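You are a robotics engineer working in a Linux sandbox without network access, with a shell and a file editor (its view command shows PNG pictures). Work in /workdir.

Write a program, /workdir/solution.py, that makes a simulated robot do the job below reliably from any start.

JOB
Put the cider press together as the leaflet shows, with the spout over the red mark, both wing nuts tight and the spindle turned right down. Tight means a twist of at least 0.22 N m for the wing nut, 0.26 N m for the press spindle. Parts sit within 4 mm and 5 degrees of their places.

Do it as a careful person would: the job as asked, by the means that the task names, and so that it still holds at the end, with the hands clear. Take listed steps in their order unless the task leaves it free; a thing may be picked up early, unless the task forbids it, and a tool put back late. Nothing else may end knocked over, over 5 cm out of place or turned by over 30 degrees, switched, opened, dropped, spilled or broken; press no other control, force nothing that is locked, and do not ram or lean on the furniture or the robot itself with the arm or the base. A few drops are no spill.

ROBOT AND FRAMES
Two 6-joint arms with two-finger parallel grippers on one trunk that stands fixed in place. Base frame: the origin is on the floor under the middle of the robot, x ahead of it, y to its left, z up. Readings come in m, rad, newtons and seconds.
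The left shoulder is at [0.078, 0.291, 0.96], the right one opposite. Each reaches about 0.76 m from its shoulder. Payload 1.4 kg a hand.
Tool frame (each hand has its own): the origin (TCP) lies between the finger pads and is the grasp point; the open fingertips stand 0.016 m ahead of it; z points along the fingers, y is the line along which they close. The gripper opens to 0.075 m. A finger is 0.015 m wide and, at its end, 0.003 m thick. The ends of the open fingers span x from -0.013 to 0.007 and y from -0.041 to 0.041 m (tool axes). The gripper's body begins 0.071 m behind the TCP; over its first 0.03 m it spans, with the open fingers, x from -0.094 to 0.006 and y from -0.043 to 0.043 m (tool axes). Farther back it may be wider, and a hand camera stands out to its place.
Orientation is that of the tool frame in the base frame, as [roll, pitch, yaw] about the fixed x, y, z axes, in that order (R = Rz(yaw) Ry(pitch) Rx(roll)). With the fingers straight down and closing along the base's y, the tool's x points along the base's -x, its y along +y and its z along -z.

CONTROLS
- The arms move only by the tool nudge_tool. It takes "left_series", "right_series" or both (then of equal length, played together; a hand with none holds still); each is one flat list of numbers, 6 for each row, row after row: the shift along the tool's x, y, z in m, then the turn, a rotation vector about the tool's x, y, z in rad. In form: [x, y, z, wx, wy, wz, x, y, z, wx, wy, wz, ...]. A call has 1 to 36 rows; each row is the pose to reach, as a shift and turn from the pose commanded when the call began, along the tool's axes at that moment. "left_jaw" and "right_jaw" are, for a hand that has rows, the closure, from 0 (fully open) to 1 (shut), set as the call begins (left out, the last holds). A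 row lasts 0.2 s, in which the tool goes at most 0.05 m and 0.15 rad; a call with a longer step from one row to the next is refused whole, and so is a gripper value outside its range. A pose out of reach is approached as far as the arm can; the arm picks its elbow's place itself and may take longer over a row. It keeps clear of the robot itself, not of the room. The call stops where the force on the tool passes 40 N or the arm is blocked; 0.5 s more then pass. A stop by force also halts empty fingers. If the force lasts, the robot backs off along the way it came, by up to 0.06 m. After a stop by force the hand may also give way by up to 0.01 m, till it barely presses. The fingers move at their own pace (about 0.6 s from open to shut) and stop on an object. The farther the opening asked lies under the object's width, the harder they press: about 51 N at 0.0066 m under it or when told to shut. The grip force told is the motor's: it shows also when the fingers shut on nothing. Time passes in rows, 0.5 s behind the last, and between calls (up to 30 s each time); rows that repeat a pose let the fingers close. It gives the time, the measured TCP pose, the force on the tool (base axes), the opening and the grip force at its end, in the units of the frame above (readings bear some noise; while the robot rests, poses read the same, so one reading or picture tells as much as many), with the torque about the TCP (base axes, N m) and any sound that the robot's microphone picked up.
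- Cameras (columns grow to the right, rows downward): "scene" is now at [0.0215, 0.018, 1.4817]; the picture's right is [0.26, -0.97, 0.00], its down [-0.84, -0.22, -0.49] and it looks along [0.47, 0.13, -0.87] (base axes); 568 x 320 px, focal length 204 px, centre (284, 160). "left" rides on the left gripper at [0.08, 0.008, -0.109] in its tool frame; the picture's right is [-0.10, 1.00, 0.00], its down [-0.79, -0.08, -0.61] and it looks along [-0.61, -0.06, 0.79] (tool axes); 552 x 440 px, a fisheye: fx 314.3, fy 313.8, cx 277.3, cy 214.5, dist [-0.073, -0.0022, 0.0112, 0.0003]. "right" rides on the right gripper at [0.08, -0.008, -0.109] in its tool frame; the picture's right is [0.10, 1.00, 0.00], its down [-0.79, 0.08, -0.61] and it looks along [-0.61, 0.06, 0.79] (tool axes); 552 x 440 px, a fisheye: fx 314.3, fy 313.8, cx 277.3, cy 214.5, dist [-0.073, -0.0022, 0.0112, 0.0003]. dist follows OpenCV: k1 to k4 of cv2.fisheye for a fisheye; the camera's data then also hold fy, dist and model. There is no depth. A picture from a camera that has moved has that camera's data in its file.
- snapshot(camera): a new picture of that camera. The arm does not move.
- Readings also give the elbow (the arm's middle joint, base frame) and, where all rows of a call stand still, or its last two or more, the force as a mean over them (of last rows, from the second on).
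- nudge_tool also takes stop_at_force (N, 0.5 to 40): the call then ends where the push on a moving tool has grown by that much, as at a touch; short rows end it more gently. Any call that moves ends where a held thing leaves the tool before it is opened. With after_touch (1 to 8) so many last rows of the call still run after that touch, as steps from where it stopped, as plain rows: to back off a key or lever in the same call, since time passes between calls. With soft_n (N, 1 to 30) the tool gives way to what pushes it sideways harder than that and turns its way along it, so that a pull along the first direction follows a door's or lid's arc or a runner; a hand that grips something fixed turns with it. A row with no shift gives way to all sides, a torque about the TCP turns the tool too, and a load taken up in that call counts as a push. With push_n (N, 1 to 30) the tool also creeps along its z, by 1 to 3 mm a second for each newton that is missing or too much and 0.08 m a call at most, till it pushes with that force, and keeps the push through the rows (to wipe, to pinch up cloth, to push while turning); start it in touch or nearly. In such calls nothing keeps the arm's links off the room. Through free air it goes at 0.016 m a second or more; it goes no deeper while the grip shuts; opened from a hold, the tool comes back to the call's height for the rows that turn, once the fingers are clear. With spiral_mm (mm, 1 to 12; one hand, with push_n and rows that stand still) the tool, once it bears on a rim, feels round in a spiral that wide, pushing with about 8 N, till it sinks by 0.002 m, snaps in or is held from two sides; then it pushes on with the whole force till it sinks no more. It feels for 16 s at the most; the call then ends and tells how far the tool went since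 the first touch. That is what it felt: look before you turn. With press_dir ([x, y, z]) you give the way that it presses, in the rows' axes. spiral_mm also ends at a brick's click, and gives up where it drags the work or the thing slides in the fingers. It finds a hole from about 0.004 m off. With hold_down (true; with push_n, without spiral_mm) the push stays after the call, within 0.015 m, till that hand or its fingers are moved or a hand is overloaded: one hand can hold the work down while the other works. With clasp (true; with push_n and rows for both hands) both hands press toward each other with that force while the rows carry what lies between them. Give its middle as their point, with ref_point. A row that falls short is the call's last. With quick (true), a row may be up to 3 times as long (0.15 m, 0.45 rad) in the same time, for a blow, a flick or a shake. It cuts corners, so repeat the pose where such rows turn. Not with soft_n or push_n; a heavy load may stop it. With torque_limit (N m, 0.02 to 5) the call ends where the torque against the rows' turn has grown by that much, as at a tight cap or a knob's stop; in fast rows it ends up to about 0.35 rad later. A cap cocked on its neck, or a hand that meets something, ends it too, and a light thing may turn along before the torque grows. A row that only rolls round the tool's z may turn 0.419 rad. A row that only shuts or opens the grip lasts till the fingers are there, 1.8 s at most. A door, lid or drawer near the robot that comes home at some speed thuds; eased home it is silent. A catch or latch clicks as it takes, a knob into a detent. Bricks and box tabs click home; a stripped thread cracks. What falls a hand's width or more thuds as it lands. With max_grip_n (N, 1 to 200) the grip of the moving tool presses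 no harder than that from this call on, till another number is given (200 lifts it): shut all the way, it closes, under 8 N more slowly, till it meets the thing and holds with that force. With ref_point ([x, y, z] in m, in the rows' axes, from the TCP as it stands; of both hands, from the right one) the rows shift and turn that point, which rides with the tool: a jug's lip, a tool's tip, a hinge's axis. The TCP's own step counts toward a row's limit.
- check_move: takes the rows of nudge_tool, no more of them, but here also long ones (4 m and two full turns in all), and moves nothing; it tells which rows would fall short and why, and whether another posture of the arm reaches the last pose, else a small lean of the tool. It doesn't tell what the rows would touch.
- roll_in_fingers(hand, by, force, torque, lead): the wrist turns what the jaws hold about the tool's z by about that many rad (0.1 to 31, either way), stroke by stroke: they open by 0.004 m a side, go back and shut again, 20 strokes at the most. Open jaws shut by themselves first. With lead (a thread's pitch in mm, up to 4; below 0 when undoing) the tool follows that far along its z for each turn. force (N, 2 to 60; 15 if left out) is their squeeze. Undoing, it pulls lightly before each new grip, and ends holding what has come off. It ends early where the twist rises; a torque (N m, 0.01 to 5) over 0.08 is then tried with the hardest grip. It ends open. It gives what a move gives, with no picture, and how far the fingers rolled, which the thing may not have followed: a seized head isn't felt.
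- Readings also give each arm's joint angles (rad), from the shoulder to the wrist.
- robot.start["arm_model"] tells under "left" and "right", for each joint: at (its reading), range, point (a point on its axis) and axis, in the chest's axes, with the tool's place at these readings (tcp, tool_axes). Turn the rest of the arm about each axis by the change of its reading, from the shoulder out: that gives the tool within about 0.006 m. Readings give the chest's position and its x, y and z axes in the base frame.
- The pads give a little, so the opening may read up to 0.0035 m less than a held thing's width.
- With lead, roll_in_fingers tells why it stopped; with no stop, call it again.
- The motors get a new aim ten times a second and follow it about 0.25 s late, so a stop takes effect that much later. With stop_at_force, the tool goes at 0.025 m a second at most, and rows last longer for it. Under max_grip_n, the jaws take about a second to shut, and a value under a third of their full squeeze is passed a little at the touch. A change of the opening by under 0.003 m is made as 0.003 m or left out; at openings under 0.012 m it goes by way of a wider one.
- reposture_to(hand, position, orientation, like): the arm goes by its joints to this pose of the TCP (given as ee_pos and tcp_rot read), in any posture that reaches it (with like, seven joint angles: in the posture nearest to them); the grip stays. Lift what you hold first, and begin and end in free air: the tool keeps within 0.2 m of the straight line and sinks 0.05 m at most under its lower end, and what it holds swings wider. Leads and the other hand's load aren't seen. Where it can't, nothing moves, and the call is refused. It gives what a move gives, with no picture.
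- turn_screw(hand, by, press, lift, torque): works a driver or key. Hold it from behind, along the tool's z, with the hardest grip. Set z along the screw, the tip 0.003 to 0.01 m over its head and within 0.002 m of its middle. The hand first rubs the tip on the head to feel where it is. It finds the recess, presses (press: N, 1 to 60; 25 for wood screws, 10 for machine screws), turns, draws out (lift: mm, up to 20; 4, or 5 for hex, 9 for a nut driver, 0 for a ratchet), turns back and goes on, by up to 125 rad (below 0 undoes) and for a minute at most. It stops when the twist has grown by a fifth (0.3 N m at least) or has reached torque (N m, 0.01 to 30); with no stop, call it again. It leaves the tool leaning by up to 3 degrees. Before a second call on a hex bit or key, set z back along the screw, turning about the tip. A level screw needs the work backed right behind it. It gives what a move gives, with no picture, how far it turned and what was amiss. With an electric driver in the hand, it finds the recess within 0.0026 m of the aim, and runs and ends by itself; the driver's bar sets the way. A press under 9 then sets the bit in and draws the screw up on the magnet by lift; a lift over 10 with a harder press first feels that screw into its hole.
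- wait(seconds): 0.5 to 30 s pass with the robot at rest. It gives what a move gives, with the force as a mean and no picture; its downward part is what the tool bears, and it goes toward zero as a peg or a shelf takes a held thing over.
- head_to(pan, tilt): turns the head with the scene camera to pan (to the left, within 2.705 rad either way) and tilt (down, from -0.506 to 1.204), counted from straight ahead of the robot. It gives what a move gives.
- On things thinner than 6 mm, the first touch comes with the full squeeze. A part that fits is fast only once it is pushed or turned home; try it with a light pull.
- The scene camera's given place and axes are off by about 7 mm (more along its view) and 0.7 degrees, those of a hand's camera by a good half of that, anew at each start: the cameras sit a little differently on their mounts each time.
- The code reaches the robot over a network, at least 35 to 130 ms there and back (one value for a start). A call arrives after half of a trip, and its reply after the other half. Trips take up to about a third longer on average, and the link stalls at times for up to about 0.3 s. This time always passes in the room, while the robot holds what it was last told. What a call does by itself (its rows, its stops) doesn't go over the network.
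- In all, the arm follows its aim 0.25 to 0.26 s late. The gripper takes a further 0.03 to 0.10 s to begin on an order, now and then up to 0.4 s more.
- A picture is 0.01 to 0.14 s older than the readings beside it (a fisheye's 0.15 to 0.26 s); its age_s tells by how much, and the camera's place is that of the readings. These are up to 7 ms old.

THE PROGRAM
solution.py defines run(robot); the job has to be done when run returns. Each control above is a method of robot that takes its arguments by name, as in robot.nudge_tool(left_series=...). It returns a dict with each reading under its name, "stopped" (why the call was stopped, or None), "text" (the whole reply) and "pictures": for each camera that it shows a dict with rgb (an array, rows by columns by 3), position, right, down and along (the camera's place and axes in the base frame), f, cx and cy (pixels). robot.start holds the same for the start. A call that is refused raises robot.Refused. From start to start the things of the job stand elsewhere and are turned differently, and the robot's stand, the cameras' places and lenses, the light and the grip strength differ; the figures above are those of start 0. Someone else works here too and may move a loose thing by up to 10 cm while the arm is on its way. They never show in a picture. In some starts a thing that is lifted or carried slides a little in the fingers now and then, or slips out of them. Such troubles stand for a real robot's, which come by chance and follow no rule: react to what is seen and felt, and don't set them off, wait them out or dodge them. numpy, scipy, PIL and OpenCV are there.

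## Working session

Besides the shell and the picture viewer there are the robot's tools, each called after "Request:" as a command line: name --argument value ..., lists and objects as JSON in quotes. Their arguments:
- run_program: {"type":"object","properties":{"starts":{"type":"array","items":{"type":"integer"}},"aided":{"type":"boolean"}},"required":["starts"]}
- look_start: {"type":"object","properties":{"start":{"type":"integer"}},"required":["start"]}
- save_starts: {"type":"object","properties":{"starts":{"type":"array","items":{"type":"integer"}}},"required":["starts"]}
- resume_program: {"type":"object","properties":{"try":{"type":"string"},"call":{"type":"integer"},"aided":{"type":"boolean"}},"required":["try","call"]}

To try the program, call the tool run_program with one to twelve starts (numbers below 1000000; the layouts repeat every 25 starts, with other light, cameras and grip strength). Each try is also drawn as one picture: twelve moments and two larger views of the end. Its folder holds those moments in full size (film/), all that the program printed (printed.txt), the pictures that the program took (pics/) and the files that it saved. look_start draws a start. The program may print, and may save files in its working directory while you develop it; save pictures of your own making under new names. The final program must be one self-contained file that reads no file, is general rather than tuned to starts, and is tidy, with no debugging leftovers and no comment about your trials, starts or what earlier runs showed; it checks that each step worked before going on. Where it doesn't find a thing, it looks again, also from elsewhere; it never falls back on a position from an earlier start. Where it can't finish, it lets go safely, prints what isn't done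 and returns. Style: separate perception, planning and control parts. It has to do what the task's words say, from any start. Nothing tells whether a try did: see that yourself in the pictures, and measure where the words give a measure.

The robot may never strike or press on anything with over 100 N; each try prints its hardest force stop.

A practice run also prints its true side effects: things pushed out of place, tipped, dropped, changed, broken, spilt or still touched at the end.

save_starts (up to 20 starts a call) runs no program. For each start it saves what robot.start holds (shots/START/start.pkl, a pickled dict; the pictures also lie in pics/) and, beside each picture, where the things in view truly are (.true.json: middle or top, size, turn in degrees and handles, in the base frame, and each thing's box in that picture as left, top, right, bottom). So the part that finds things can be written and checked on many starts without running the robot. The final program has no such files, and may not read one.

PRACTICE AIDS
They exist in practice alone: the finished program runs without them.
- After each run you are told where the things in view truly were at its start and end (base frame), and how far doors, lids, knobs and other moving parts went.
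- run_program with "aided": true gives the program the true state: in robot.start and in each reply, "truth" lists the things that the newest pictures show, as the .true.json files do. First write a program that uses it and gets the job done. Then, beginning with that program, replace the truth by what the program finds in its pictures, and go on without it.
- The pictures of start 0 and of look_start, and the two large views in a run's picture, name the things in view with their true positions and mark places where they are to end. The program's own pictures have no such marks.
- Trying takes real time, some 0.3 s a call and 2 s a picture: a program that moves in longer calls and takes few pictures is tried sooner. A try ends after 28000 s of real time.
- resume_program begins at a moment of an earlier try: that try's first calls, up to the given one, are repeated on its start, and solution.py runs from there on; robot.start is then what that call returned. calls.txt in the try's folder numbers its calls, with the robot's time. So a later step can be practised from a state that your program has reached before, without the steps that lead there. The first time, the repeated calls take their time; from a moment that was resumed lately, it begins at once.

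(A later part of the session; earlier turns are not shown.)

```bash
cd /workdir && cat src/20_perception.py
```

```text
# ======================================================================== perception

class Picture:
    """A camera's picture, with the strength of its edges in each direction."""

    def __init__(self, data):
        self.rgb = np.ascontiguousarray(data["rgb"])
        self.focal = np.array([data["f"], data.get("fy", data["f"])], float)
        self.centre = np.array([data["cx"], data["cy"]], float)
        self.dist = np.asarray(data["dist"], float) if data.get("model") == "fisheye" else None
        axes = np.array([data["right"], data["down"], data["along"]], float).T
        self.given = pose(Rotation.from_matrix(axes).as_matrix(), data["position"])
        image = cv2.GaussianBlur(self.rgb.astype(np.float32), (0, 0), 0.6)
        level = cv2.GaussianBlur(image.mean(2), (0, 0), 6) + 25
        gx, gy = (cv2.Scharr(image, cv2.CV_32F, *d) / (32 * level[..., None]) for d in ((1, 0), (0, 1)))
        self.sharp = np.dstack([(gx * gx).mean(2), (gx * gy).mean(2), (gy * gy).mean(2)])
        self.soft = 2 * cv2.GaussianBlur(self.sharp, (0, 0), 1.5)
        self.usable = np.zeros(level.shape, bool)
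        self.usable[3:-3, 3:-3] = True
        if self.dist is not None:
            v, u = np.indices(level.shape)
            self.usable &= np.hypot(u - self.centre[0], v - self.centre[1]) < 0.93 * self.focal[0]

    def project(self, X):
        """Pixels of points given in the camera's axes."""
        if self.dist is None:
            return X[..., :2] / np.maximum(X[..., 2:], 1e-3) * self.focal + self.centre
        r = np.hypot(X[..., 0], X[..., 1]) + 1e-9
        angle = np.minimum(np.arctan2(r, X[..., 2]), 1.6)
        a2, k = angle * angle, self.dist
        scale = angle * (1 + a2 * (k[0] + a2 * (k[1] + a2 * (k[2] + a2 * k[3])))) / r
        return X[..., :2] * scale[..., None] * self.focal + self.centre

    def rays(self, pixels):
        xy = (np.asarray(pixels, float) - self.centre) / self.focal
        if self.dist is not None:
            xy = cv2.fisheye.undistortPoints(xy.reshape(-1, 1, 2), np.eye(3), self.dist).reshape(xy.shape)
        return unit(np.concatenate([xy, np.ones_like(xy[..., :1])], -1))

    def leave_out(self, shape, eye_pose, grow):
        """Bars the pixels that a shape covers; eye_pose is the camera's pose in the shape's axes."""
        height, width = self.usable.shape
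        v, u = np.mgrid[0:height:2, 0:width:2] + 0.5
        far = apply(eye_pose, self.rays(np.stack([u, v], -1).reshape(-1, 2)))
        covered = shape.hides(eye_pose[:3, 3], far, grow).reshape(u.shape)
        self.usable &= ~covered.repeat(2, 0).repeat(2, 1)[:height, :width]

    def shows(self, pixels):
        u, v = np.rint(pixels[..., 0]).astype(int), np.rint(pixels[..., 1]).astype(int)
        return self.usable[np.clip(v, 0, self.usable.shape[0] - 1), np.clip(u, 0, self.usable.shape[1] - 1)]

    def strength(self, pixels, normal, soft=False):
        """Contrast across the given directions, less that along them."""
        J = cv2.remap(self.soft if soft else self.sharp, pixels.astype(np.float32), None, cv2.INTER_LINEAR)
        nx, ny = normal[..., 0].astype(np.float32), normal[..., 1].astype(np.float32)
        across = np.maximum(J[..., 0] * nx * nx + 2 * J[..., 1] * nx * ny + J[..., 2] * ny * ny, 0)
        return np.maximum(np.sqrt(across) - 0.7 * np.sqrt(np.maximum(J[..., 0] + J[..., 2] - across, 0)), 0)

    def normals(self, X, tangent):
        pixels = self.project(X)
        along = unit(self.project(X + 1e-4 * tangent) - pixels)
        return pixels, np.stack([-along[..., 1], along[..., 0]], -1)


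class Outline:
    """The edges of a shape that a picture should show when the shape has about the pose M in the camera's axes."""

    def __init__(self, picture, shape, M, others=()):
        self.picture, self.shape = picture, shape
        eye = inv(M)[:3, 3]
        X, tangent = shape.edges(eye)
        seen = picture.shows(picture.project(apply(M, X)))
        X, tangent = X[seen], tangent[seen]
        seen = ~shape.hides(eye, X)
        for other, N in others:
            a, b = apply(M, shape.middle), apply(N, other.middle)
            if norm(unit(a) - unit(b)) < 1.2 * (shape.radius / norm(a) + other.radius / norm(b)):
                seen &= ~other.hides(inv(N)[:3, 3], apply(inv(N) @ M, X), -0.0002)
        self.X, self.tangent = X[seen], tangent[seen]

    def __len__(self):
        return len(self.X)

    def match(self, M, reach):
        """For each sample: its pixel and normal, the offset of the likeliest edge within reach, and its weight."""
        pixels, normal = self.picture.normals(apply(M, self.X), self.tangent @ M[:3, :3].T)
        steps = np.arange(-reach - 0.5, reach + 0.51, 0.5)
        profile = self.picture.strength(pixels[:, None] + steps[:, None] * normal[:, None], normal[:, None])
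        inner = profile[:, 1:-1]
        clear = ((inner > profile[:, :-2]) & (inner >= profile[:, 2:])) * inner ** 2 / (inner ** 2 + 0.02 ** 2)
        k = (clear * inner ** 0.25 * np.exp(-0.5 * (steps[1:-1] / (0.6 * reach)) ** 2)).argmax(1)
        i = np.arange(len(k))
        a, b, c = profile[i, k], profile[i, k + 1], profile[i, k + 2]
        offset = steps[k + 1] + 0.25 * (a - c) / np.minimum(a - 2 * b + c, -1e-9)
        return pixels, normal, np.where(clear[i, k] > 0, offset, 0), clear[i, k]

    def support(self, M):
        """The share of the outline that lies on edges of the picture."""
        if len(self) < 8:
            return 0.0
        _, _, offset, weight = self.match(M, 1.5)
        return float((weight * np.exp(-0.5 * (offset / 0.7) ** 2)).mean())

    def normal_equations(self, M, reach):
        """Information matrix and vector for a twist of the shape in its own axes."""
        pixels, normal, offset, weight = self.match(M, reach)
        nudged = self.picture.project(apply(M, self.X[None] + 1e-5 * np.eye(3)[:, None]))
        slope = ((nudged - pixels) * normal).sum(-1).T / 1e-5
        J = np.hstack([slope, np.cross(self.X, slope)])
        weight = weight / (1 + (offset / (0.4 * reach)) ** 2) ** 2 / 1.2 ** 2
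        H, g = J.T @ (J * weight[:, None]), J.T @ (weight * offset)
        view = apply(M, self.shape.middle) @ M[:3, :3]
        bias = np.diag([(0.0006 * norm(view)) ** 2] * 3 + [(0.0008 * norm(view) / self.shape.radius) ** 2] * 3)
        bias[:3, :3] += np.outer(view, view) * (0.0008 * norm(view) / self.shape.radius) ** 2
        about = adjoint(pose(p=self.shape.middle))
        damping = np.linalg.inv(np.eye(6) + H @ about @ bias @ about.T)
        return damping @ H, damping @ g

    def refine(self, M, covariance, reaches=(4, 3, 2, 1.5)):
        """The pose near M that fits the picture best, moving only as the covariance allows."""
        root, moved = matrix_root(covariance), np.zeros(6)
        for reach in reaches if len(self) >= 8 else ():
            H, g = self.normal_equations(M @ from_twist(root @ moved), reach)
            moved += np.linalg.solve(np.eye(6) + root.T @ H @ root, root.T @ g - moved)
        return M @ from_twist(root @ moved)


def search_twists(picture, X, tangent, M, covariance, keep=4, draws=3000):
    """Tries random twists of edge samples that have the pose M; returns the few that meet the most edges."""
    thin = max(1, len(X) // 120)
    X, tangent = X[::thin], tangent[::thin]
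    _, normal = picture.normals(apply(M, X), tangent @ M[:3, :3].T)
    rng, root = np.random.default_rng(0), matrix_root(covariance)

    def score(draws, soft):
        pixels = picture.project(apply(M @ from_twist(draws @ root.T), X))
        strength = picture.strength(pixels, normal[None], soft) * picture.shows(pixels)
        return (strength / (strength + 0.03)).mean(1) - 0.003 * (draws ** 2).sum(1)

    tried = 1.2 * rng.standard_normal((draws, 6)) * np.minimum(np.arange(draws) / 100, 1)[:, None]
    best = tried[np.argsort(-score(tried, True))[:3 * keep]]
    for scale, soft in ((0.25, True), (0.1, False)):
        near = best[:, None] + scale * rng.standard_normal((80, 6)) * (np.arange(80) > 0)[:, None]
        scores = score(near.reshape(-1, 6), soft).reshape(len(best), -1)
        best = near[np.arange(len(best)), scores.argmax(1)][np.argsort(-scores.max(1))]
    return best[:keep] @ root.T


def pixel_spread(picture, X, M, covariance):
    """How far, in pixels, the points may lie from where they are expected."""
    X = X[::max(1, len(X) // 20)]
    moved = picture.project(apply(M @ from_twist(matrix_root(covariance).T), X)) - picture.project(apply(M, X))
    return float(np.sqrt((moved ** 2).sum((0, 2)).mean()))


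def find_mount(side, nominal, pictures):
    """Where the hand's camera truly sits on the gripper, from pictures of the open fingers."""
    M = inv(nominal)
    shape = finger_outline(side, nominal[:3, 3])
    outlines = [Outline(picture, shape, M) for picture in pictures]
    view = nominal[:3, 2]
    loose = np.diag([0.003 ** 2] * 3 + [0.0] * 3)
    loose[:3, :3] += 0.005 ** 2 * np.outer(view, view)
    fits = []
    for outline in outlines:
        for twist in search_twists(outline.picture, outline.X, outline.tangent, M, loose, keep=3):
            fits.append(outline.refine(M @ from_twist(twist), loose))
    M = max(fits, key=lambda fit: sum(outline.support(fit) for outline in outlines))
    for reach in (2, 1.5, 1.5):
        H, g = map(sum, zip(*(outline.normal_equations(M, reach) for outline in outlines)))
        M = M @ pose(p=np.linalg.solve(H[:3, :3] + np.eye(3), g[:3]))
    return inv(M)


class Body:
    """A thing on the table or in a hand. While a hand holds it, its pose is given in that tool's axes."""

    def __init__(self, kind, block):
        self.kind, self.shape, self.block = kind, SHAPES[kind], block
        self.pose, self.hand, self.width = None, None, None     # the width is the one between the fingers
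        self.support = None         # how well the last picture bore the pose out; None if it didn't show the thing
        self.fitted = kind == "frame"   # whether it is part of the press by now


def resting(lateral, yaw, height=0.0001, tilt=0.001):
    """The spread of the pose of a thing that stands on something."""
    return np.array([lateral, lateral, height, tilt, tilt, yaw])


class World:
    """One Kalman filter over the faults of the arms and of the head camera, and the poses of all things."""

    KINDS = ("frame", "leaflet", "pan", "basket", "beam", "rest", "board", "board", "block", "spindle", "pad", "nut", "nut")
    AGREES = 0.33

    def __init__(self):
        self.arms = {side: Kinematics(side) for side in ("left", "right")}
        self.mounts, self.joints, self.openings = {}, {}, {}
        self.head_fault, self.ground = np.eye(4), np.zeros((0, 2))
        n = len(Kinematics.FAULT_SPREAD)
        self.blocks = {"left": slice(0, n), "right": slice(n, 2 * n), "scene": slice(2 * n, 2 * n + 6)}
        self.bodies = [Body(kind, slice(2 * n + 6 * i, 2 * n + 6 * i + 6)) for i, kind in enumerate(self.KINDS, 1)]
        self.covariance = np.diag(np.r_[Kinematics.FAULT_SPREAD, Kinematics.FAULT_SPREAD, 0.005, 0.005, 0.01,
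                                        [0.01] * 3, np.zeros(6 * len(self.bodies))] ** 2)

    def all(self, kind):
        return [body for body in self.bodies if body.kind == kind]

    def __getitem__(self, kind):
        return self.all(kind)[0]

    def known(self):
        return [body for body in self.bodies if body.pose is not None]

    def tool(self, side):
        return self.arms[side].true_chain(self.joints[side])[-1]

    def load(self, side):
        return next((body for body in self.bodies if body.hand == side), None)

    def table(self):
        """The part of the table that is surely there, as half planes: what lies between the things on it."""
        points = np.vstack([self.ground] + [apply(body.pose, body.shape.bulk)[:, :2] for body in self.known()
                                            if not body.hand])
        hull = ConvexHull(points)
        self.ground = points[hull.vertices]
        return hull.equations

    def place_of(self, body):
        return self.tool(body.hand) @ body.pose if body.hand else body.pose

    def put(self, body, T, spread, base=None):
        """Forgets what was known of the body's pose and starts again from this one, which may hang on another body's."""
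        body.pose, body.hand = T, None
        self.covariance[body.block] = self.covariance[:, body.block] = 0
        if base:
            A = adjoint(inv(T) @ base.pose)
            self.covariance[body.block] = A @ self.covariance[base.block]
            self.covariance[:, body.block] = self.covariance[:, base.block] @ A.T
        self.loosen(body, spread)

    def loosen(self, body, spread, axes=np.eye(4)):
        A = adjoint(axes)
        self.covariance[body.block, body.block] += A @ np.diag(np.square(spread)) @ A.T

    def take(self, body, side, grasp):
        """The fingers have shut on the body, and so have centred and squared it between them."""
        miss = to_twist(inv(self.tool(side)) @ body.pose @ grasp.pose) * [1, 0, 1, 0, 1, 0]
        self.put(body, from_twist(miss) @ inv(grasp.pose), [0.0003] * 3 + [0.008] * 3)
        body.hand, body.width, body.fitted = side, grasp.width, False
        self.slide(body, 0.001, 0.03)

    def slide(self, body, distance, angle):
        """Allows for a held body's sliding along the pads. A thin wall can also cock between them."""
        cocking = angle if body.kind in VESSELS else 0.1 * angle
        self.loosen(body, [distance, 0.1 * distance, distance, cocking, angle, cocking], inv(body.pose) @ shift(z=0.008))

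    def shake(self, body, spread):
        """Allows for a shift of the body; the parts of the press shift together."""
        slope = np.zeros((len(self.covariance), 6))
        for other in self.known():
            if other is body or (other.fitted and body.fitted):
                slope[other.block] = adjoint(inv(other.pose) @ body.pose)
        self.covariance += slope @ np.diag(np.square(spread)) @ slope.T

    def arm_moved(self, side, q, opening):
        """Takes new readings. Joints that have turned may have taken up their slack the other way."""
        if side in self.joints:
            kept = np.exp(-np.abs(q - self.joints[side]) / 0.02)
            slack = np.arange(len(self.covariance))[self.blocks[side]][Kinematics.SLACK]
            self.arms[side].faults[Kinematics.SLACK] *= kept
            self.covariance[slack] *= kept[:, None]
            self.covariance[:, slack] *= kept
            self.covariance[slack, slack] += (1 - kept ** 2) * Kinematics.FAULT_SPREAD[Kinematics.SLACK] ** 2
        self.joints[side], self.openings[side] = q, opening

    def camera(self, name, picture):
        """The camera's pose, and how its twist depends on the filter's state."""
        slope = np.zeros((6, len(self.covariance)))
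        if name == "scene":
            slope[:, self.blocks[name]] = np.eye(6)
            return picture.given @ self.head_fault, slope
        arm = self.arms[name]
        trials = arm.faults + 1e-6 * np.eye(len(arm.faults) + 1, len(arm.faults), -1)
        poses = arm.true_chain(self.joints[name], trials)[-1] @ self.mounts[name]
        slope[:, self.blocks[name]] = to_twist(inv(poses[0]) @ poses[1:]).T / 1e-6
        return poses[0], slope

    def expected(self, name, picture):
        """For each known body: its pose in the camera's axes, and how its twist depends on the filter's state."""
        C, camera_slope = self.camera(name, picture)
        result = {}
        for body in self.known():
            M = inv(self.mounts[name]) @ body.pose if body.hand == name else inv(C) @ self.place_of(body)
            slope = -adjoint(inv(M)) @ camera_slope * (body.hand != name)
            slope[:, body.block] += np.eye(6)
            result[body] = M, slope
        return result

    def _correct(self, step):
        for side, arm in self.arms.items():
            arm.faults = arm.faults + step[self.blocks[side]]
        self.head_fault = self.head_fault @ from_twist(step[self.blocks["scene"]])
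        for body in self.known():
            body.pose = body.pose @ from_twist(step[body.block])

    def _outline(self, picture, body, M, expected):
        others = [(other.shape, N) for other, (N, _) in expected.items() if other is not body]
        return Outline(picture, body.shape, M, others)

    def _best_fit(self, picture, body, expected):
        """The body's best pose in the picture within what the filter allows, with its outline and support."""
        M, slope = expected[body]
        covariance = slope @ self.covariance @ slope.T
        outline = self._outline(picture, body, M, expected)
        if len(outline) < 20:
            return M, outline, None
        spread = pixel_spread(picture, outline.X, M, covariance)
        twists = [np.zeros(6)]
        if spread > 1.2:
            draws = int(np.clip(150 * spread ** 2, 500, 12000))
            twists += list(search_twists(picture, outline.X, outline.tangent, M, covariance, draws=draws))
        fits = [outline.refine(M @ from_twist(twist), covariance, (3, 2, 1.5)) for twist in twists]
        M = max(fits, key=outline.support)
        if spread > 3:
            outline = self._outline(picture, body, M, expected)
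        M = outline.refine(M, covariance, (2, 1.5, 1.5))
        return M, outline, outline.support(M)

    def doubt(self, name, picture, body, spread=None):
        """Allows for a larger shift of the body, or for one of this spread, if the picture fits clearly better so."""
        expected, kept = self.expected(name, picture), self.covariance.copy()
        near = self._best_fit(picture, body, expected)[2]
        if spread is not None:
            self.loosen(body, spread, pose(p=body.shape.middle))
        elif body.hand:
            self.slide(body, 0.004, 0.12)
        else:
            self.shake(body, resting(0.005, 0.002 / body.shape.radius + 0.02))
        wide = self._best_fit(picture, body, expected)[2]
        if near is None or wide is None or wide < max(near + 0.07, self.AGREES):
            self.covariance = kept

    def choose(self, name, picture, body, poses, spread, base=None):
        """Starts the body anew from whichever of the poses the picture bears out best; the first has the benefit of doubt."""
        supports = []
        for T in poses:
            self.put(body, T, spread, base)
            supports.append((self._best_fit(picture, body, self.expected(name, picture))[2] or 0) + 0.04 * (not supports))
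        self.put(body, poses[np.argmax(supports)], spread, base)

    def observe(self, name, picture, doubted=()):
        """Fits the known things to a picture one by one, best known and largest first, and learns from each fit."""
        for body in doubted:
            self.doubt(name, picture, body)
        expected = self.expected(name, picture)

        def rank(body):
            M, slope = expected[body]
            own = np.sqrt(np.trace(self.covariance[body.block, body.block][:3, :3]))
            return (own + 0.003) * norm(apply(M, body.shape.middle)) / body.shape.radius + (body.kind == "leaflet")

        for body in sorted(expected, key=rank):
            body.support = None
            M, slope = expected[body]
            if body.hand not in (None, name) or body.shape.radius < 0.03 * norm(apply(M, body.shape.middle)):
                continue
            fit, outline, body.support = self._best_fit(picture, body, expected)
            if body.support is None or body.support < self.AGREES:
                continue
            H, g = outline.normal_equations(fit, 1.5)
            spread = self.covariance @ slope.T
            gain = spread @ np.linalg.inv(np.eye(6) + H @ slope @ spread)
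            self._correct(gain @ (g + H @ to_twist(inv(M) @ fit)))
            self.covariance -= gain @ H @ spread.T
            self.covariance = (self.covariance + self.covariance.T) / 2
            expected = self.expected(name, picture)
        picture.pose = self.camera(name, picture)[0]
```

```bash
cd /workdir && cat src/30_planning.py
```

```text
# ======================================================================== planning

Grasp = namedtuple("Grasp", "pose width opening cost")      # the pose is the tool's, in the part's axes
Move = namedtuple("Move", "side grasp goal final")
HOVER = 0.015                                               # how far above its way in a carried part arrives
LIFT = 0.03                                                 # how far a part is raised before it is carried
GOOD = 3.0                                                  # a move that costs less is taken without a search for relays
STEP = 10 * DEG                                             # strokes are planned in such steps
LEANS = np.r_[-65:-10:5, -10:10:2.5, 10:36:5] * DEG          # how the hand may lean at a screw
CLEAR = 0.02                                                # how far the fingers rise to get clear of a screw
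BACK = 0.04                                                 # how far the hand comes and goes along its fingers
WALL = 0.675                                                # the room is known to be free up to this y


def select(grasps, index):
    return Grasp(*(field[index] for field in grasps))


def hand_room(shape, tools, opening):
    """How far the hand is from a shape, for tool poses in the shape's axes."""
    centres = apply(tools, HAND_BALLS[:, :3] + np.multiply.outer(np.multiply.outer(opening, HAND_BALLS[:, 4]), EY))
    return (shape.distance(centres.reshape(-1, 3)).reshape(centres.shape[:-1]) - HAND_BALLS[:, 3]).min(-1)


@functools.cache
def grasps_of(kind):
    """All grasps of a kind of part, from every side from which the hand gets at a pinch."""
    found = []
    for point, axis, width, cost in PINCHES[kind]:
        across = EX if abs(axis[2]) > 0.5 else EZ
        for y, depth in itertools.product((axis, -axis), (0.012, 0.0095, 0.007, 0.003)):
            tools = pose(np.stack([np.cross(y, across), y, across], 1), point) @ turn(EY, np.arange(48) * np.pi / 24)
            tools = tools @ shift(0.0005, 0, -depth)
            opening = min(OPEN, width + 0.016)
            free = hand_room(SHAPES[kind], tools, width + 0.002) > -0.0005
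            for back in (0, 0.01, 0.02):
                free &= hand_room(SHAPES[kind], tools @ shift(z=-back), opening) > 0.0015
            found += [(tool, width, opening, cost + 50 * depth) for tool in tools[free]]
    return Grasp(*map(np.array, zip(*found)))


def fingertips(lean, low, bearing):
    """The tool leaning about y, with the pads' lowest corner at that height and the part that bears on the z axis."""
    T = turn(EY, np.pi + lean)
    rim = apply(T, np.linspace(PAD_CORNERS[:-1], PAD_CORNERS[1:], 60).reshape(-1, 3))
    chord = rim[rim[:, 2] < rim[:, 2].min() + bearing, 0]
    return shift(-(chord.min() + chord.max()) / 2, 0, low - rim[:, 2].min()) @ T


@functools.cache
def twists_of(kind):
    """All grasps by which a screw can be turned."""
    return Grasp(*map(np.array, zip(*[
        (turn(EZ, yaw + flip) @ fingertips(lean, low, bearing), width, width + 0.016, abs(wrap(yaw, np.pi / 2)) - 20 * width)
        for yaw, low, bearing, width in THREADS[kind].twists for flip in (0, np.pi) for lean in LEANS])))


def plumb(T):
    return upright(*T[:3, 3], yaw_of(T))


def screwed(kind, angle):
    """The motion of a screw that is turned clockwise by that angle, in its own axes."""
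    return shift(z=-THREADS[kind].pitch * np.asarray(angle) / (2 * np.pi)) @ turn(EZ, -angle)


def seats(world, body):
    """The poses that a part may have in the press, and from how far above them its way is narrow."""
    frame = world["frame"].pose

    def on(base, height, count):
        return upright(*base[:2, 3], TABLE + height, yaw_of(frame) + np.arange(count) * 2 * np.pi / count)

    twins = [other.pose for other in world.all(body.kind) if other.fitted and other is not body]
    floor = BASE_TOP + PAN_FLOOR
    if body.kind == "pan":
        return on(frame, BASE_TOP, 1), 0.008
    if body.kind == "basket":
        return on(frame, floor, 20), 0.008
    if body.kind == "board":
        poses = on(world["basket"].pose, floor + PULP, 2) @ shift(y=0.0005)
        return (poses[gap(poses, twins[0])[1] > np.pi / 2] if twins else poses), BASKET_TOP - PULP
    if body.kind == "block":
        return on(frame, floor + PULP + BOARD_TOP, 2), 0.0
    if body.kind == "pad":
        return on(world["block"].pose, floor + PULP + BOARD_TOP + RECESS, 24), BLOCK_TOP - RECESS
    if body.kind == "beam":
        return on(frame, SHOULDER, 2), ROD_TOP - SHOULDER
    if body.kind == "spindle":
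        return on(world["beam"].pose, SHOULDER + BEAM_TOP - 0.004, 24), 0.004
    rods = [frame @ shift(x) for x in (-ROD_X, ROD_X)]
    return np.vstack([on(rod, ROD_TOP - 0.001, 24) for rod in rods
                      if all(norm((rod - twin)[:2, 3]) > 0.05 for twin in twins)]), 0.001


def nearest_seat(world, body):
    """The seat that the body is nearest to; one that may have any yaw has the body's."""
    poses = seats(world, body)[0]
    distance, angle = gap(poses, body.pose)
    seat = poses[(distance + 0.01 * angle).argmin()]
    return upright(*seat[:3, 3], yaw_of(body.pose)) if len(poses) > 2 else seat


def held_as(body, grasp, count=1):
    """The grasp as the body now sits in the hand, as a list."""
    return Grasp(*(np.array([field] * count) for field in grasp._replace(pose=inv(body.pose))))


class Planner:
    """Finds grasps, resting places and free ways, from what the world model holds."""

    def __init__(self, world):
        self.world = world
        self.rng = np.random.default_rng(0)

    # ---- room

    def room(self, X, without=(), side=None, sight=0.08):
        """How far each point is from the table, the things, the robot and the other arm; exact up to sight."""
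        flat = X.reshape(-1, 3)
        least = np.minimum(flat[:, 2] - TABLE, WALL - flat[:, 1])
        near = flat[:, 0] < 0.27
        least[near] = np.minimum(least[near], PLATFORM.distance(flat[near]))
        sight = np.broadcast_to(sight, X.shape[:-1]).ravel()
        for body in self.world.known():
            if body not in without:
                T = self.world.place_of(body)
                near = norm(flat - apply(T, body.shape.middle)) < body.shape.radius + sight
                if near.any():
                    least[near] = np.minimum(least[near], body.shape.distance(apply(inv(T), flat[near])))
        for other in set(self.world.arms) - {side} if side else ():
            centres, sizes, _ = self.world.arms[other].balls(self.world.joints[other], OPEN)
            for centre, size in zip(centres[sizes > 0.025], sizes[sizes > 0.025]):
                least = np.minimum(least, norm(flat - centre) - size - 0.07)
        return least.reshape(X.shape[:-1])

    def clearance(self, side, q, opening, load=None):
        """How much room the arm has at these joint angles, with the body that it may hold."""
        centres, radii, tool = self.world.arms[side].balls(q, opening)
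        radii = radii + 0.03 * norm(centres - tool[..., None, :3, 3])
        least = (self.room(centres, [load], side, radii + 0.02) - radii).min(-1)
        if load:
            least = np.minimum(least, self.room(apply(tool @ load.pose, load.shape.bulk), [load], side, 0.02).min(-1))
        return least

    def rate(self, side, stations, opening, without, least_ease=1.0):
        """The cost of each series of tool poses; infinite where one is out of reach or touches something."""
        arm, cost = self.world.arms[side], np.full(len(stations), np.inf)
        left = np.flatnonzero(stations[:, 0, 2, 2] < 0.1)
        if len(left):
            left = left[arm.ideal_joints(stations[left])[1].min(1) > -0.04]
        if len(left):
            q, margin = arm.joints(stations[left], 1)
            reached = margin.min(1) > 0.06 * least_ease
            left, q, margin = left[reached], q[reached], margin.min(1)[reached]
        if len(left):
            centres, radii, tools = arm.balls(q, np.broadcast_to(opening, len(stations))[left, None])
            needed = 0.0007 + 0.05 * np.maximum(norm(centres - tools[..., None, :3, 3]) - 0.02, 0)
            ease = ((self.room(centres, without, None, radii + 0.03) - radii) / needed).min((1, 2))
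            lean = np.pi - tilt_of(stations[left, 0])
            cost[left] = np.where(ease > least_ease, 1 / np.minimum(ease, 5) + 0.03 / margin + 0.4 * lean ** 2, np.inf)
        return cost

    # ---- grasps and moves

    def rate_grasps(self, side, body, grasps, poses, rise=LIFT, least_ease=1.0):
        """For each pose of the body and each grasp, the cost of taking it up there or of setting it down."""
        tools = (poses[:, None] @ grasps.pose).reshape(-1, 4, 4)
        stations = np.stack([tools, shift(z=rise) @ tools, tools @ shift(z=-BACK / 2), tools @ shift(z=-BACK)], 1)
        cost = self.rate(side, stations, np.tile(grasps.opening, len(poses)), [body], least_ease)
        return cost.reshape(len(poses), len(grasps.pose))

    def shortlist(self, grasps, cost, count):
        """Good grasps, spread over all that work, and their costs."""
        order = np.argsort(cost + self.rng.uniform(0, 0.7, len(cost)))[:count]
        order = order[np.isfinite(cost[order])]
        return select(grasps, order), cost[order]

    def best_move(self, body, picks, poses, rise):
        """The cheapest way to bring the body to each of the poses: its cost, and the move."""
        costs, moves = np.full(len(poses), np.inf), [None] * len(poses)
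        for side, (grasps, cost) in picks.items():
            total = cost + self.rate_grasps(side, body, grasps, poses, rise)
            for i in np.flatnonzero(total.min(1, initial=np.inf) < costs):
                costs[i], moves[i] = total[i].min(), Move(side, select(grasps, total[i].argmin()), poses[i], False)
        return costs, moves

    def free_spots(self, body, count):
        """Poses in which the body would stand clear of everything, on a part of the table that is surely there."""
        x, y, yaw = self.rng.uniform([0.24, -0.3, -np.pi], [0.6, 0.5, np.pi], (3000, 3)).T
        poses = upright(x, y, TABLE, yaw)
        points = apply(poses, body.shape.bulk) * [1, 1, 0] + (TABLE + 0.012) * EZ
        table = self.world.table()
        inside = (points[..., :2] @ table[:, :2].T + table[:, 2]).max((1, 2)) < 0
        poses, points = poses[inside], points[inside]
        free = np.full(len(poses), 0.04)
        for other in self.world.known():
            if other is not body:
                local = apply(inv(other.pose), points.reshape(-1, 3))
                free = np.minimum(free, other.shape.distance(local).reshape(len(poses), -1).min(1))
        order = np.argsort(-free + self.rng.uniform(0, 0.015, len(free)))
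        return poses[order[free[order] > 0.012][:count]]

    def transfer(self, body, goals, rise):
        """The next move of the body: straight to one of the goals, or to a spot from which it gets there."""
        grasps, sides = grasps_of(body.kind), list(self.world.arms)
        here = {side: self.rate_grasps(side, body, grasps, body.pose[None], rise if body.fitted else LIFT)[0]
                + grasps.cost for side in sides}
        picks = {side: self.shortlist(grasps, here[side], 4000 // len(goals)) for side in sides}
        costs, moves = self.best_move(body, picks, goals, rise)
        best, move = costs.min(), moves[costs.argmin()]
        move = move and move._replace(final=True)
        if best < GOOD or not any(len(cost) for _, cost in picks.values()):
            return move
        picks = {side: self.shortlist(grasps, here[side], 60) for side in sides}
        few = self.rng.permutation(len(grasps.cost))[:12000 // len(goals)]
        there = {side: self.rate_grasps(side, body, select(grasps, few), goals, rise).min(0) + grasps.cost[few]
                 for side in sides}
        onward = {side: self.shortlist(select(grasps, few), there[side], 60) for side in sides}
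        spots = self.free_spots(body, 150)
        first, moves = self.best_move(body, picks, spots, LIFT)
        usable = np.flatnonzero(np.isfinite(first))
        second = self.best_move(body, onward, spots[usable], LIFT)[0]
        total = np.minimum(0.3 * first[usable] + second + 0.5, first[usable] + 50)
        return moves[usable[total.argmin()]] if len(usable) and total.min() < best else move

    def best_place(self, body, grasp, poses, rise):
        """Which of the poses suits the body as it now sits in the hand; None if the hand gets it to none."""
        cost = self.rate_grasps(body.hand, body, held_as(body, grasp), poses, rise, 0.2)[:, 0]
        cost += 0.3 * gap(poses, self.world.place_of(body))[1]
        if body.kind in THREADS:
            cost -= 0.3 * self.runs(body.hand, body, held_as(body, grasp, len(poses)), poses, np.pi / 2)[0]
        return cost.argmin() if np.isfinite(cost).any() else None

    # ---- screws

    def runs(self, side, body, grasps, poses, most, least_ease=1.0):
        """For each grasp of a screw at its pose, how far the hand turns it clockwise, and that stroke's cost."""
        steps, total = np.full(len(grasps.pose), -1), np.zeros(len(grasps.pose))
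        left = np.arange(len(steps))
        for step in range(int(most / STEP) + 1):
            tools = (poses @ screwed(body.kind, step * STEP) @ grasps.pose)[left]
            cost = self.rate(side, np.stack([tools, shift(z=CLEAR) @ tools], 1), grasps.opening[left], [body], least_ease)
            left, cost = left[np.isfinite(cost)], cost[np.isfinite(cost)]
            steps[left], total[left] = step, total[left] + cost
        return steps * STEP, total / np.maximum(steps + 1, 1) + grasps.cost

    def stroke(self, body, most, busy):
        """The best hand, grasp and angle for turning a screw on; the hand that is already busy there is preferred."""
        grasps, found = twists_of(body.kind), []
        for side in self.world.arms:
            runs, costs = self.runs(side, body, grasps, plumb(body.pose), most)
            merit = np.where(runs > 0, 2 * np.log(np.maximum(runs, STEP)) - costs + 2 * (side == busy), -np.inf)
            found.append((merit.max(), side, select(grasps, merit.argmax()), runs[merit.argmax()]))
        if max(found)[0] == -np.inf:
            raise Trouble(f"no hand can turn the {body.kind}")
        return max(found)[1:]


class Route:
    """The search for a way of one arm that is clear of everything. A vessel in the hand stays upright."""

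    WEIGHTS = np.array([0.55, 0.55, 0.4, 0.28, 0.2, 0.14])      # about how far the hand moves for each joint's turn

    def __init__(self, planner, side, goal, opening):
        self.planner, self.side, self.opening, self.rng = planner, side, opening, planner.rng
        self.arm, self.load = planner.world.arms[side], planner.world.load(side)
        self.level = self.load is not None and self.load.kind in VESSELS
        self.ends = np.array([planner.world.joints[side], goal])
        self.end_room = planner.clearance(side, self.ends, opening, self.load)
        self.end_tools = self.arm.true_chain(self.ends)[-1]
        self.berth = 0.016          # the room that the way keeps, once it is away from its ends

    def _way(self, a, b):
        """The free beginning of the straight way from a to b, and whether that is all of it."""
        q = np.linspace(a, b, int(100 * np.abs(b - a) @ self.WEIGHTS) + 3)
        tools = self.arm.true_chain(q)[-1]
        distance, angle = gap(tools[:, None], self.end_tools)
        needed = np.minimum((self.end_room - 0.002 + 7 * self.berth * (distance + 0.1 * angle)).min(1), self.berth)
        good = self.planner.clearance(self.side, q, self.opening, self.load) > needed
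        if self.level:
            good &= tilt_of(tools @ self.load.pose) < tilt_of(self.end_tools @ self.load.pose).max() + 0.2
        return (q[1:], True) if good[1:].all() else (q[1:max(1, good[1:].argmin() - 1)], False)

    def _waypoints(self, count):
        share = np.clip(self.rng.uniform(-0.6, 1.6, count), 0, 1)[:, None]
        q = self.ends[0] + share * (self.ends[1] - self.ends[0])
        scale = self.rng.uniform(0.1, 1, (count, 1))
        if self.level:
            poses = self.arm.true_chain(q)[-1] @ self.load.pose
            moved = poses[:, :3, 3] + scale * (self.rng.normal(0, 0.08, (count, 3)) + [0, 0, 0.1])
            yaw = yaw_of(poses) + scale[:, 0] ** 2 * self.rng.normal(0, 1.2, count)
            q, margin = self.arm.joints(upright(*moved.T, yaw) @ inv(self.load.pose), 1)
        else:
            q = q + scale * (self.rng.normal(0, [0.25, 0.25, 0.25, 0.3, 0.25, 0.3], (count, 6)) - [0, 0.2, 0.1, 0, 0, 0])
            margin = self.arm.ideal_joints(self.arm.chain(q)[-1])[1]
        q = q[margin > 0.03]
        return q[self.planner.clearance(self.side, q, self.opening, self.load) > self.berth / 2]

    def _grow(self, tree, target):
        """Extends the nearest path of the tree toward the target."""
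        path = min(tree, key=lambda path: np.abs(path[-1] - target) @ self.WEIGHTS)
        way, whole = self._way(path[-1], target)
        if len(way):
            tree.append(np.vstack([path, way]))
        return np.vstack([path, way]), whole

    def _shorten(self, path):
        for _ in range(25):
            i, j = np.sort(np.clip(self.rng.integers(-len(path) // 4, len(path) * 5 // 4, 2), 0, len(path) - 1))
            way, whole = self._way(path[i], path[j])
            if whole and len(way) < j - i:
                path = np.vstack([path[:i + 1], way, path[j + 1:]])
        return path

    def find(self):
        """Closely spaced joint angles from here to the goal. Where no wide way is found, a narrower one will do."""
        trees = [[self.ends[:1]], [self.ends[1:]]]
        for self.berth, count in ((0.016, 120), (0.01, 300), (0.006, 1500)):
            way, whole = self._way(*self.ends)
            if whole:
                return way
            for i, waypoint in enumerate(self._waypoints(count * (1 + 2 * self.level))):
                one, _ = self._grow(trees[i % 2], waypoint)
                other, whole = self._grow(trees[1 - i % 2], one[-1])
                if whole:
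                    path = np.vstack([one, other[-2::-1]])
                    return self._shorten(path[::-1] if i % 2 else path)[1:]
        raise Trouble(f"no free way for the {self.side} arm")
```

```bash
cd /workdir && cat src/40_control.py src/50_job.py
```

```text
# ======================================================================== control

class Hand:
    """One arm with its gripper and camera. Poses are true ones, unless they are called readings or aims."""

    def __init__(self, robot, world, side):
        self.robot, self.world, self.side = robot, world, side
        self.arm = world.arms[side]
        self._read(robot.start)
        self.aim = self.reading
        self.nominal_mount = inv(self.reading) @ Picture(robot.start["pictures"][side]).given

    @property
    def tool(self):
        return self.world.tool(self.side)

    @property
    def joints(self):
        return self.world.joints[self.side]

    def _read(self, reply):
        def value(name):
            return np.array(reply[f"{self.side}_{name}"], float)

        self.reply = reply
        self.reading = pose(Rotation.from_euler("xyz", value("tcp_rot")).as_matrix(), value("ee_pos"))
        self.force, self.moment, self.opening = value("force"), value("moment"), float(value("gripper_width"))
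        self.world.arm_moved(self.side, self.arm.ideal_joints(self.reading)[0], self.opening)

    def readings_for(self, T):
        q, margin = self.arm.joints(T)
        if np.min(margin) < 0:
            raise Trouble(f"a pose is out of the {self.side} arm's reach")
        return self.arm.chain(q)[-1]

    def send(self, aims, opening=None, **options):
        """Runs through the aims, one a row. Returns why the robot stopped, or None."""
        if opening is not None:
            options[f"{self.side}_jaw"] = float(np.clip(1 - opening / OPEN, 0, 1))
        for first in range(0, len(aims), 36):
            part = np.asarray(aims[first:first + 36])
            options[f"{self.side}_series"] = to_twist(inv(self.aim) @ part).ravel().tolist()
            self._read(self.robot.nudge_tool(**options))
            distance, angle = gap(part[-1], self.reading)
            astray = distance > 0.025 or angle > 0.3
            self.aim = self.reading if self.reply["stopped"] or astray else part[-1]
            load = self.world.load(self.side)
            if load and ("left the tool" in (self.reply["stopped"] or "") or self.opening < load.width - 0.008):
                self.world.put(load, self.world.place_of(load), np.zeros(6))
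                raise Trouble(f"the {load.kind} slipped out of the fingers", load)
            if self.reply["stopped"] or astray:
                return self.reply["stopped"] or "the arm fell short"
        return None

    def paced(self, aims, speed, rests=1):
        """Picks rows from closely spaced aims: at most that many m a row, with a gentle start and end."""
        aims = np.concatenate([self.aim[None], aims])
        distance, angle = gap(aims[:-1], aims[1:])
        progress = np.r_[0, np.cumsum(np.maximum(distance / speed, angle / min(4 * speed, 0.12)))]
        count = int(np.ceil(progress[-1])) + (progress[-1] > 0.4) or 1
        steps = np.minimum(np.minimum(np.arange(count), np.arange(count)[::-1]) + 1, 2)
        rows = []
        for at in np.cumsum(steps) / steps.sum() * progress[-1]:
            i = min(np.searchsorted(progress, at, "right"), len(aims) - 1)
            rows.append(between(aims[i - 1], aims[i], min(1, (at - progress[i - 1]) / (progress[i] - progress[i - 1] + 1e-12))))
        return rows + [aims[-1]] * rests

    def travel(self, path, speed=0.04, opening=None):
        """Goes through closely spaced joint angles in free air."""
        stopped = self.send(self.paced(self.arm.chain(path)[-1], speed), opening)
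        if stopped:
            raise Trouble(f"the {self.side} arm was stopped on its way: {stopped}")
        self.trim()

    def trim(self):
        """In free air, what the reading is off the aim is partly sag or drift; this takes it into account."""
        self.aim = between(self.aim, self.reading, 0.6)

    def follow(self, poses, speed, **options):
        """Goes through closely spaced poses. Returns why the robot stopped, or None."""
        return self.send(self.paced(self.readings_for(poses), speed), **options)

    def slide(self, T, speed=0.01, **options):
        """Goes straight to a pose. Returns why the robot stopped, or None."""
        aims = between(self.aim, self.readings_for(T), np.linspace(0, 1, 11)[1:])
        return self.send(self.paced(aims, speed), **options)

    def glide(self, T, speed=0.015, tolerance=np.inf, about=(0, 0, 0)):
        """Goes straight to a pose through free air, and corrects until a point of the tool is near enough."""
        for _ in range(3):
            stopped = self.slide(T, speed)
            miss = norm(apply(self.tool, about) - apply(T, about))
            if stopped or miss > tolerance + 0.005:
                raise Trouble(f"the {self.side} hand met something")
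            self.trim()
            if miss < tolerance:
                break

    def grip(self, opening):
        self.send([self.aim], opening)

    def back_off(self, *ways):
        """Goes by the first of these shifts that is within reach, or by as much of it as is."""
        for share, way in itertools.product((1, 0.6, 0.3), ways):
            T = pose(p=share * way) @ self.tool
            if self.arm.joints(T)[1] > 0.01:
                self.slide(T, 0.012)
                return self.trim()

    def look(self):
        picture = Picture(self.robot.snapshot(camera=self.side)["pictures"][self.side])
        self.reading = picture.given @ inv(self.nominal_mount)
        self.world.arm_moved(self.side, self.arm.ideal_joints(self.reading)[0], self.opening)
        return picture


# ======================================================================== the job

class Assembly:
    """The steps of the job, each checked by the cameras before the next begins."""

    SNUG, TIGHT = 0.17, 0.4         # the twists, in N m, at which quick and slow strokes end

    def __init__(self, robot):
        self.robot, self.world = robot, World()
        self.hands = {side: Hand(robot, self.world, side) for side in self.world.arms}
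        self.planner = Planner(self.world)
        self.busy, self.grasp = None, None

    # ---- getting about and looking

    def go(self, hand, T, opening=None):
        q, margin = hand.arm.joints(T)
        if margin < 0:
            raise Trouble(f"a pose is out of the {hand.side} arm's reach")
        route = Route(self.planner, hand.side, q, hand.opening if opening is None else opening)
        path = route.find()
        hand.travel(path, min(2.5 * route.berth, 0.025 if route.load else 0.04), opening)

    def park(self, hand):
        T = hand.arm.overhead(0.22, 0.5 * hand.arm.sign, 1.06)
        if gap(hand.tool, T)[0] > 0.05:
            self.go(hand, T, OPEN)

    def use(self, side):
        """The hand of that side, with the other one out of its way."""
        for hand in self.hands.values():
            if hand.side != side:
                self.park(hand)
        self.busy = side
        return self.hands[side]

    def picture(self, hand):
        picture = hand.look()
        picture.leave_out(gripper_shape(hand.opening), self.world.mounts[hand.side], 0.0015)
        return picture

    def look(self, hand, *expected, picture=None):
        """Learns from a picture, and makes sure that the things are about where they are expected."""
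        self.world.observe(hand.side, picture or self.picture(hand), expected)
        for body in expected:
            if body.support is not None and body.support < World.AGREES:
                raise Trouble(f"the {body.kind} isn't where it should be", body)

    # ---- taking and placing

    def pick(self, hand, body, grasp, rise):
        self.go(hand, body.pose @ grasp.pose @ shift(z=-BACK), grasp.opening)
        self.world.shake(body, resting(0.001, 0.02))
        self.look(hand, body)
        hand.glide(body.pose @ grasp.pose @ shift(z=-BACK / 2))
        hand.glide(body.pose @ grasp.pose, 0.008, 0.002)
        self.look(hand, body)
        if gap(hand.tool, body.pose @ grasp.pose)[0] > 0.0015:
            hand.glide(body.pose @ grasp.pose, tolerance=0.0015)
        self.pinch(hand, body, grasp)
        self.world.take(body, hand.side, grasp)
        hand.glide(shift(z=rise) @ hand.tool, 0.008)
        self.look(hand, body)

    def pinch(self, hand, body, grasp):
        self.grasp = grasp
        hand.grip(0)
        if abs(hand.opening - grasp.width + 0.001) > 0.0035:
            raise Trouble(f"the fingers didn't get the {body.kind}", body)

    def bring(self, hand, body, goal, tolerance):
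        hand.glide(goal @ inv(body.pose), 0.005, tolerance, body.pose[:3, 3])

    def line_up(self, hand, body, goal, entry, aside):
        """Holds the body just above the way into its goal, until a picture shows that it is lined up."""
        for _ in range(3):
            self.bring(hand, body, pose(p=aside + (entry + 0.003) * EZ) @ goal(), 0.001)
            self.look(hand, body)
            if norm((self.world.place_of(body) - goal())[:2, 3] - aside[:2]) < 0.0009:
                break

    def enters(self, hand, body, goal, entry, aside):
        """Lowers the body a little into its way in, and tells whether it went."""
        start = pose(p=aside + max(entry - 0.006, 0) * EZ) @ goal()
        hand.slide(start @ inv(body.pose), 0.003)
        self.world.slide(body, 0.0005, 0.02)
        self.look(hand, body)
        ends = apply(self.world.place_of(body), body.shape.bulk) - apply(start, body.shape.bulk)
        return ends[:, 2].max() < 0.0035

    def seat(self, hand, body):
        """Brings the held body into the press. Tells whether the hand can reach its seat as it holds it."""
        frame = self.world["frame"]
        for attempt in range(4):
            poses, entry = seats(self.world, body)
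            index = self.planner.best_place(body, self.grasp, poses, entry + HOVER)
            if index is None:
                return False

            def goal():
                return seats(self.world, body)[0][index]

            self.go(hand, shift(z=entry + HOVER) @ goal() @ inv(body.pose))
            self.world.slide(body, 0.0005, 0.015)
            self.look(hand, body, frame)
            aside = 0.0008 * bool(attempt) * apply(turn(EZ, 2.1 * attempt), EX)
            self.line_up(hand, body, goal, entry, aside)
            if entry < 0.004 or self.enters(hand, body, goal, entry, aside):
                break
            hand.glide(shift(z=HOVER) @ hand.tool, 0.005)
            self.world.shake(frame, resting(0.001, 0.01))
            self.look(hand, body, frame)
        else:
            return False
        if body.kind in ("pan", "basket", "board"):
            self.bring(hand, body, shift(z=0.002) @ goal(), 0.001)
        hand.slide(shift(z=-0.0025 if body.kind in THREADS else -0.0015) @ goal() @ inv(body.pose), 0.005)
        if body.kind in THREADS:
            run = self.planner.runs(hand.side, body, held_as(body, self.grasp), plumb(self.world.place_of(body)), np.pi)[0][0]
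            if run > STEP:
                self.twist(hand, body, run, 0.025, self.SNUG, 0.002)
        self.let_go(hand, body, goal()[2, 3], frame)
        return True

    def set_aside(self, hand, body, spot=None):
        """Stands the held body on the table, at the given spot if the hand gets it there."""
        if spot is None or self.planner.best_place(body, self.grasp, spot[None], LIFT) is None:
            spots = self.planner.free_spots(body, 300)
            index = self.planner.best_place(body, self.grasp, spots, LIFT)
            if index is None:
                raise Trouble(f"no place to put the {body.kind} down")
            spot = spots[index]
        self.go(hand, shift(z=LIFT) @ spot @ inv(body.pose))
        self.look(hand, body)
        hand.glide(shift(z=0.004) @ spot @ inv(body.pose), 0.008)
        hand.slide(shift(z=-0.0015) @ spot @ inv(body.pose), 0.005)
        self.let_go(hand, body, spot[2, 3])

    def let_go(self, hand, body, height, base=None):
        """Opens the fingers, draws them back, and looks whether the body stands as it should or lies askew."""
        left = self.world.place_of(body)
        self.world.put(body, left, np.zeros(6))
        hand.grip(self.grasp.opening)
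        hand.back_off(-BACK * hand.tool[:3, 2])
        self.world.shake(self.world["frame"], resting(0.0007, 0.007))
        self.world.put(body, upright(*left[:2, 3], height, yaw_of(left)), resting(0.0015, 0.03, 0.0005, 0.005), base)
        picture = self.picture(hand)
        self.world.doubt(hand.side, picture, body, [0.003, 0.003, 0.003, 0.1, 0.1, 0.05])
        body.fitted = base is not None
        self.look(hand, body, *([base] if base else []), picture=picture)

    def sits(self, body):
        """Whether the body was seen in its seat."""
        if not body.fitted or body.support is None:
            return False
        miss = to_twist(inv(nearest_seat(self.world, body)) @ body.pose)
        return norm(miss[:2]) < 0.0028 and miss[2] < 0.002 and norm(miss[3:5]) < 0.06 and abs(miss[5]) < 0.06

    def carry(self, body):
        """One move of the body: into the press if it can be had so, or else to a spot from which it can."""
        goals, entry = seats(self.world, body)
        move = self.planner.transfer(body, goals, entry + HOVER)
        if move is None:
            raise Trouble(f"no hand gets at the {body.kind}")
        hand = self.use(move.side)
        self.pick(hand, body, move.grasp, entry + HOVER if body.fitted else LIFT)
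        if not (move.final and self.seat(hand, body)):
            self.set_aside(hand, body, None if move.final else move.goal)

    # ---- screws

    def twist(self, hand, body, angle, speed, limit, push=0.0):
        """Turns the pinched screw clockwise. Returns by how much, and whether the twist reached the limit."""
        axis, before = plumb(self.world.place_of(body)), hand.tool
        share = np.linspace(0, 1, 25)[1:]
        way = shift(z=-push * np.minimum(8 * share, 1)) @ axis @ screwed(body.kind, share * angle) @ inv(axis) @ before
        stopped = hand.follow(way, speed, torque_limit=limit)
        return angle / 2 + wrap(-yaw_of(hand.tool @ inv(before)) - angle / 2), "torque grew" in (stopped or "")

    def see_screw(self, hand, body):
        """Looks at a screw on its thread; if it isn't turned as expected, tries all the ways it could be."""
        frame, picture = self.world["frame"], self.picture(hand)
        self.world.observe(hand.side, picture, [frame])
        if body.support is not None and body.support < World.AGREES + 0.1:
            seat = nearest_seat(self.world, body)
            heights = np.arange(seat[2, 3], TABLE + THREADS[body.kind].home - 0.002, -0.004)
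            poses = [body.pose] + [upright(*seat[:2, 3], z, yaw) for z in heights for yaw in np.arange(10) * np.pi / 10]
            self.world.choose(hand.side, picture, body, poses, resting(0.0005, 0.12, 0.0015, 0.005), frame)
            self.look(hand, body, picture=picture)

    def stroke(self, body, most, speed, limit, push):
        """Pinches the screw, turns it as far as the arm or the limit lets, and lets go."""
        side, grasp, run = self.planner.stroke(body, most, self.busy)
        hand = self.use(side)
        self.go(hand, shift(z=CLEAR) @ plumb(body.pose) @ grasp.pose, grasp.opening)
        self.see_screw(hand, body)
        hand.glide(plumb(body.pose) @ grasp.pose, 0.008, 0.0012)
        self.pinch(hand, body, grasp)
        turned, firm = self.twist(hand, body, run - 0.03, speed, limit, push)
        held = abs(hand.opening - grasp.width + 0.001) < 0.0035
        hand.grip(grasp.opening)
        hand.back_off(CLEAR * EZ)
        after = plumb(body.pose) @ screwed(body.kind, turned)
        after[:2, 3] = nearest_seat(self.world, body)[:2, 3]
        self.world.put(body, after, resting(0.0004, 0.06 if held else 0.3, 0.0008, 0.004), self.world["frame"])
        self.world.shake(self.world["frame"], resting(0.0007, 0.007))
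        return turned, firm and held

    def screw_down(self, body):
        """Turns the screw till it is home and holds against the full twist."""
        thread, total, snug = THREADS[body.kind], 0.0, False
        most = 2 * np.pi * (4 + (body.pose[2, 3] - TABLE - thread.home) / thread.pitch)
        for _ in range(80):
            if snug:
                turned, firm = self.stroke(body, 0.9, 0.008, self.TIGHT, 0.0)
            else:
                turned, firm = self.stroke(body, 3.4, 0.035, self.SNUG, 0.0025 if total < 7 else 0.0005)
            total += turned
            if snug and firm and body.pose[2, 3] - TABLE < thread.home + 0.003:
                return
            snug = firm
            if total > most:
                break
        raise Trouble(f"the {body.kind} doesn't get tight")

    # ---- the whole

    def recover(self, trouble):
        """Frees the hands, and finds what was lost."""
        for hand in self.hands.values():
            if hand.side == self.busy and self.grasp and not self.world.load(hand.side):
                hand.grip(self.grasp.opening)
                hand.back_off(-BACK * hand.tool[:3, 2], LIFT * EZ)
        for hand in self.hands.values():
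            if self.world.load(hand.side):
                self.set_aside(hand, self.world.load(hand.side))

    def fit(self, body):
        for _ in range(8):
            try:
                if not self.sits(body):
                    self.carry(body)
                if self.sits(body):
                    return self.screw_down(body) if body.kind in THREADS else None
            except Trouble as trouble:
                print(f"Trying again: {trouble}.")
                self.recover(trouble)
        raise Trouble(f"the {body.kind} didn't get into its place")
```

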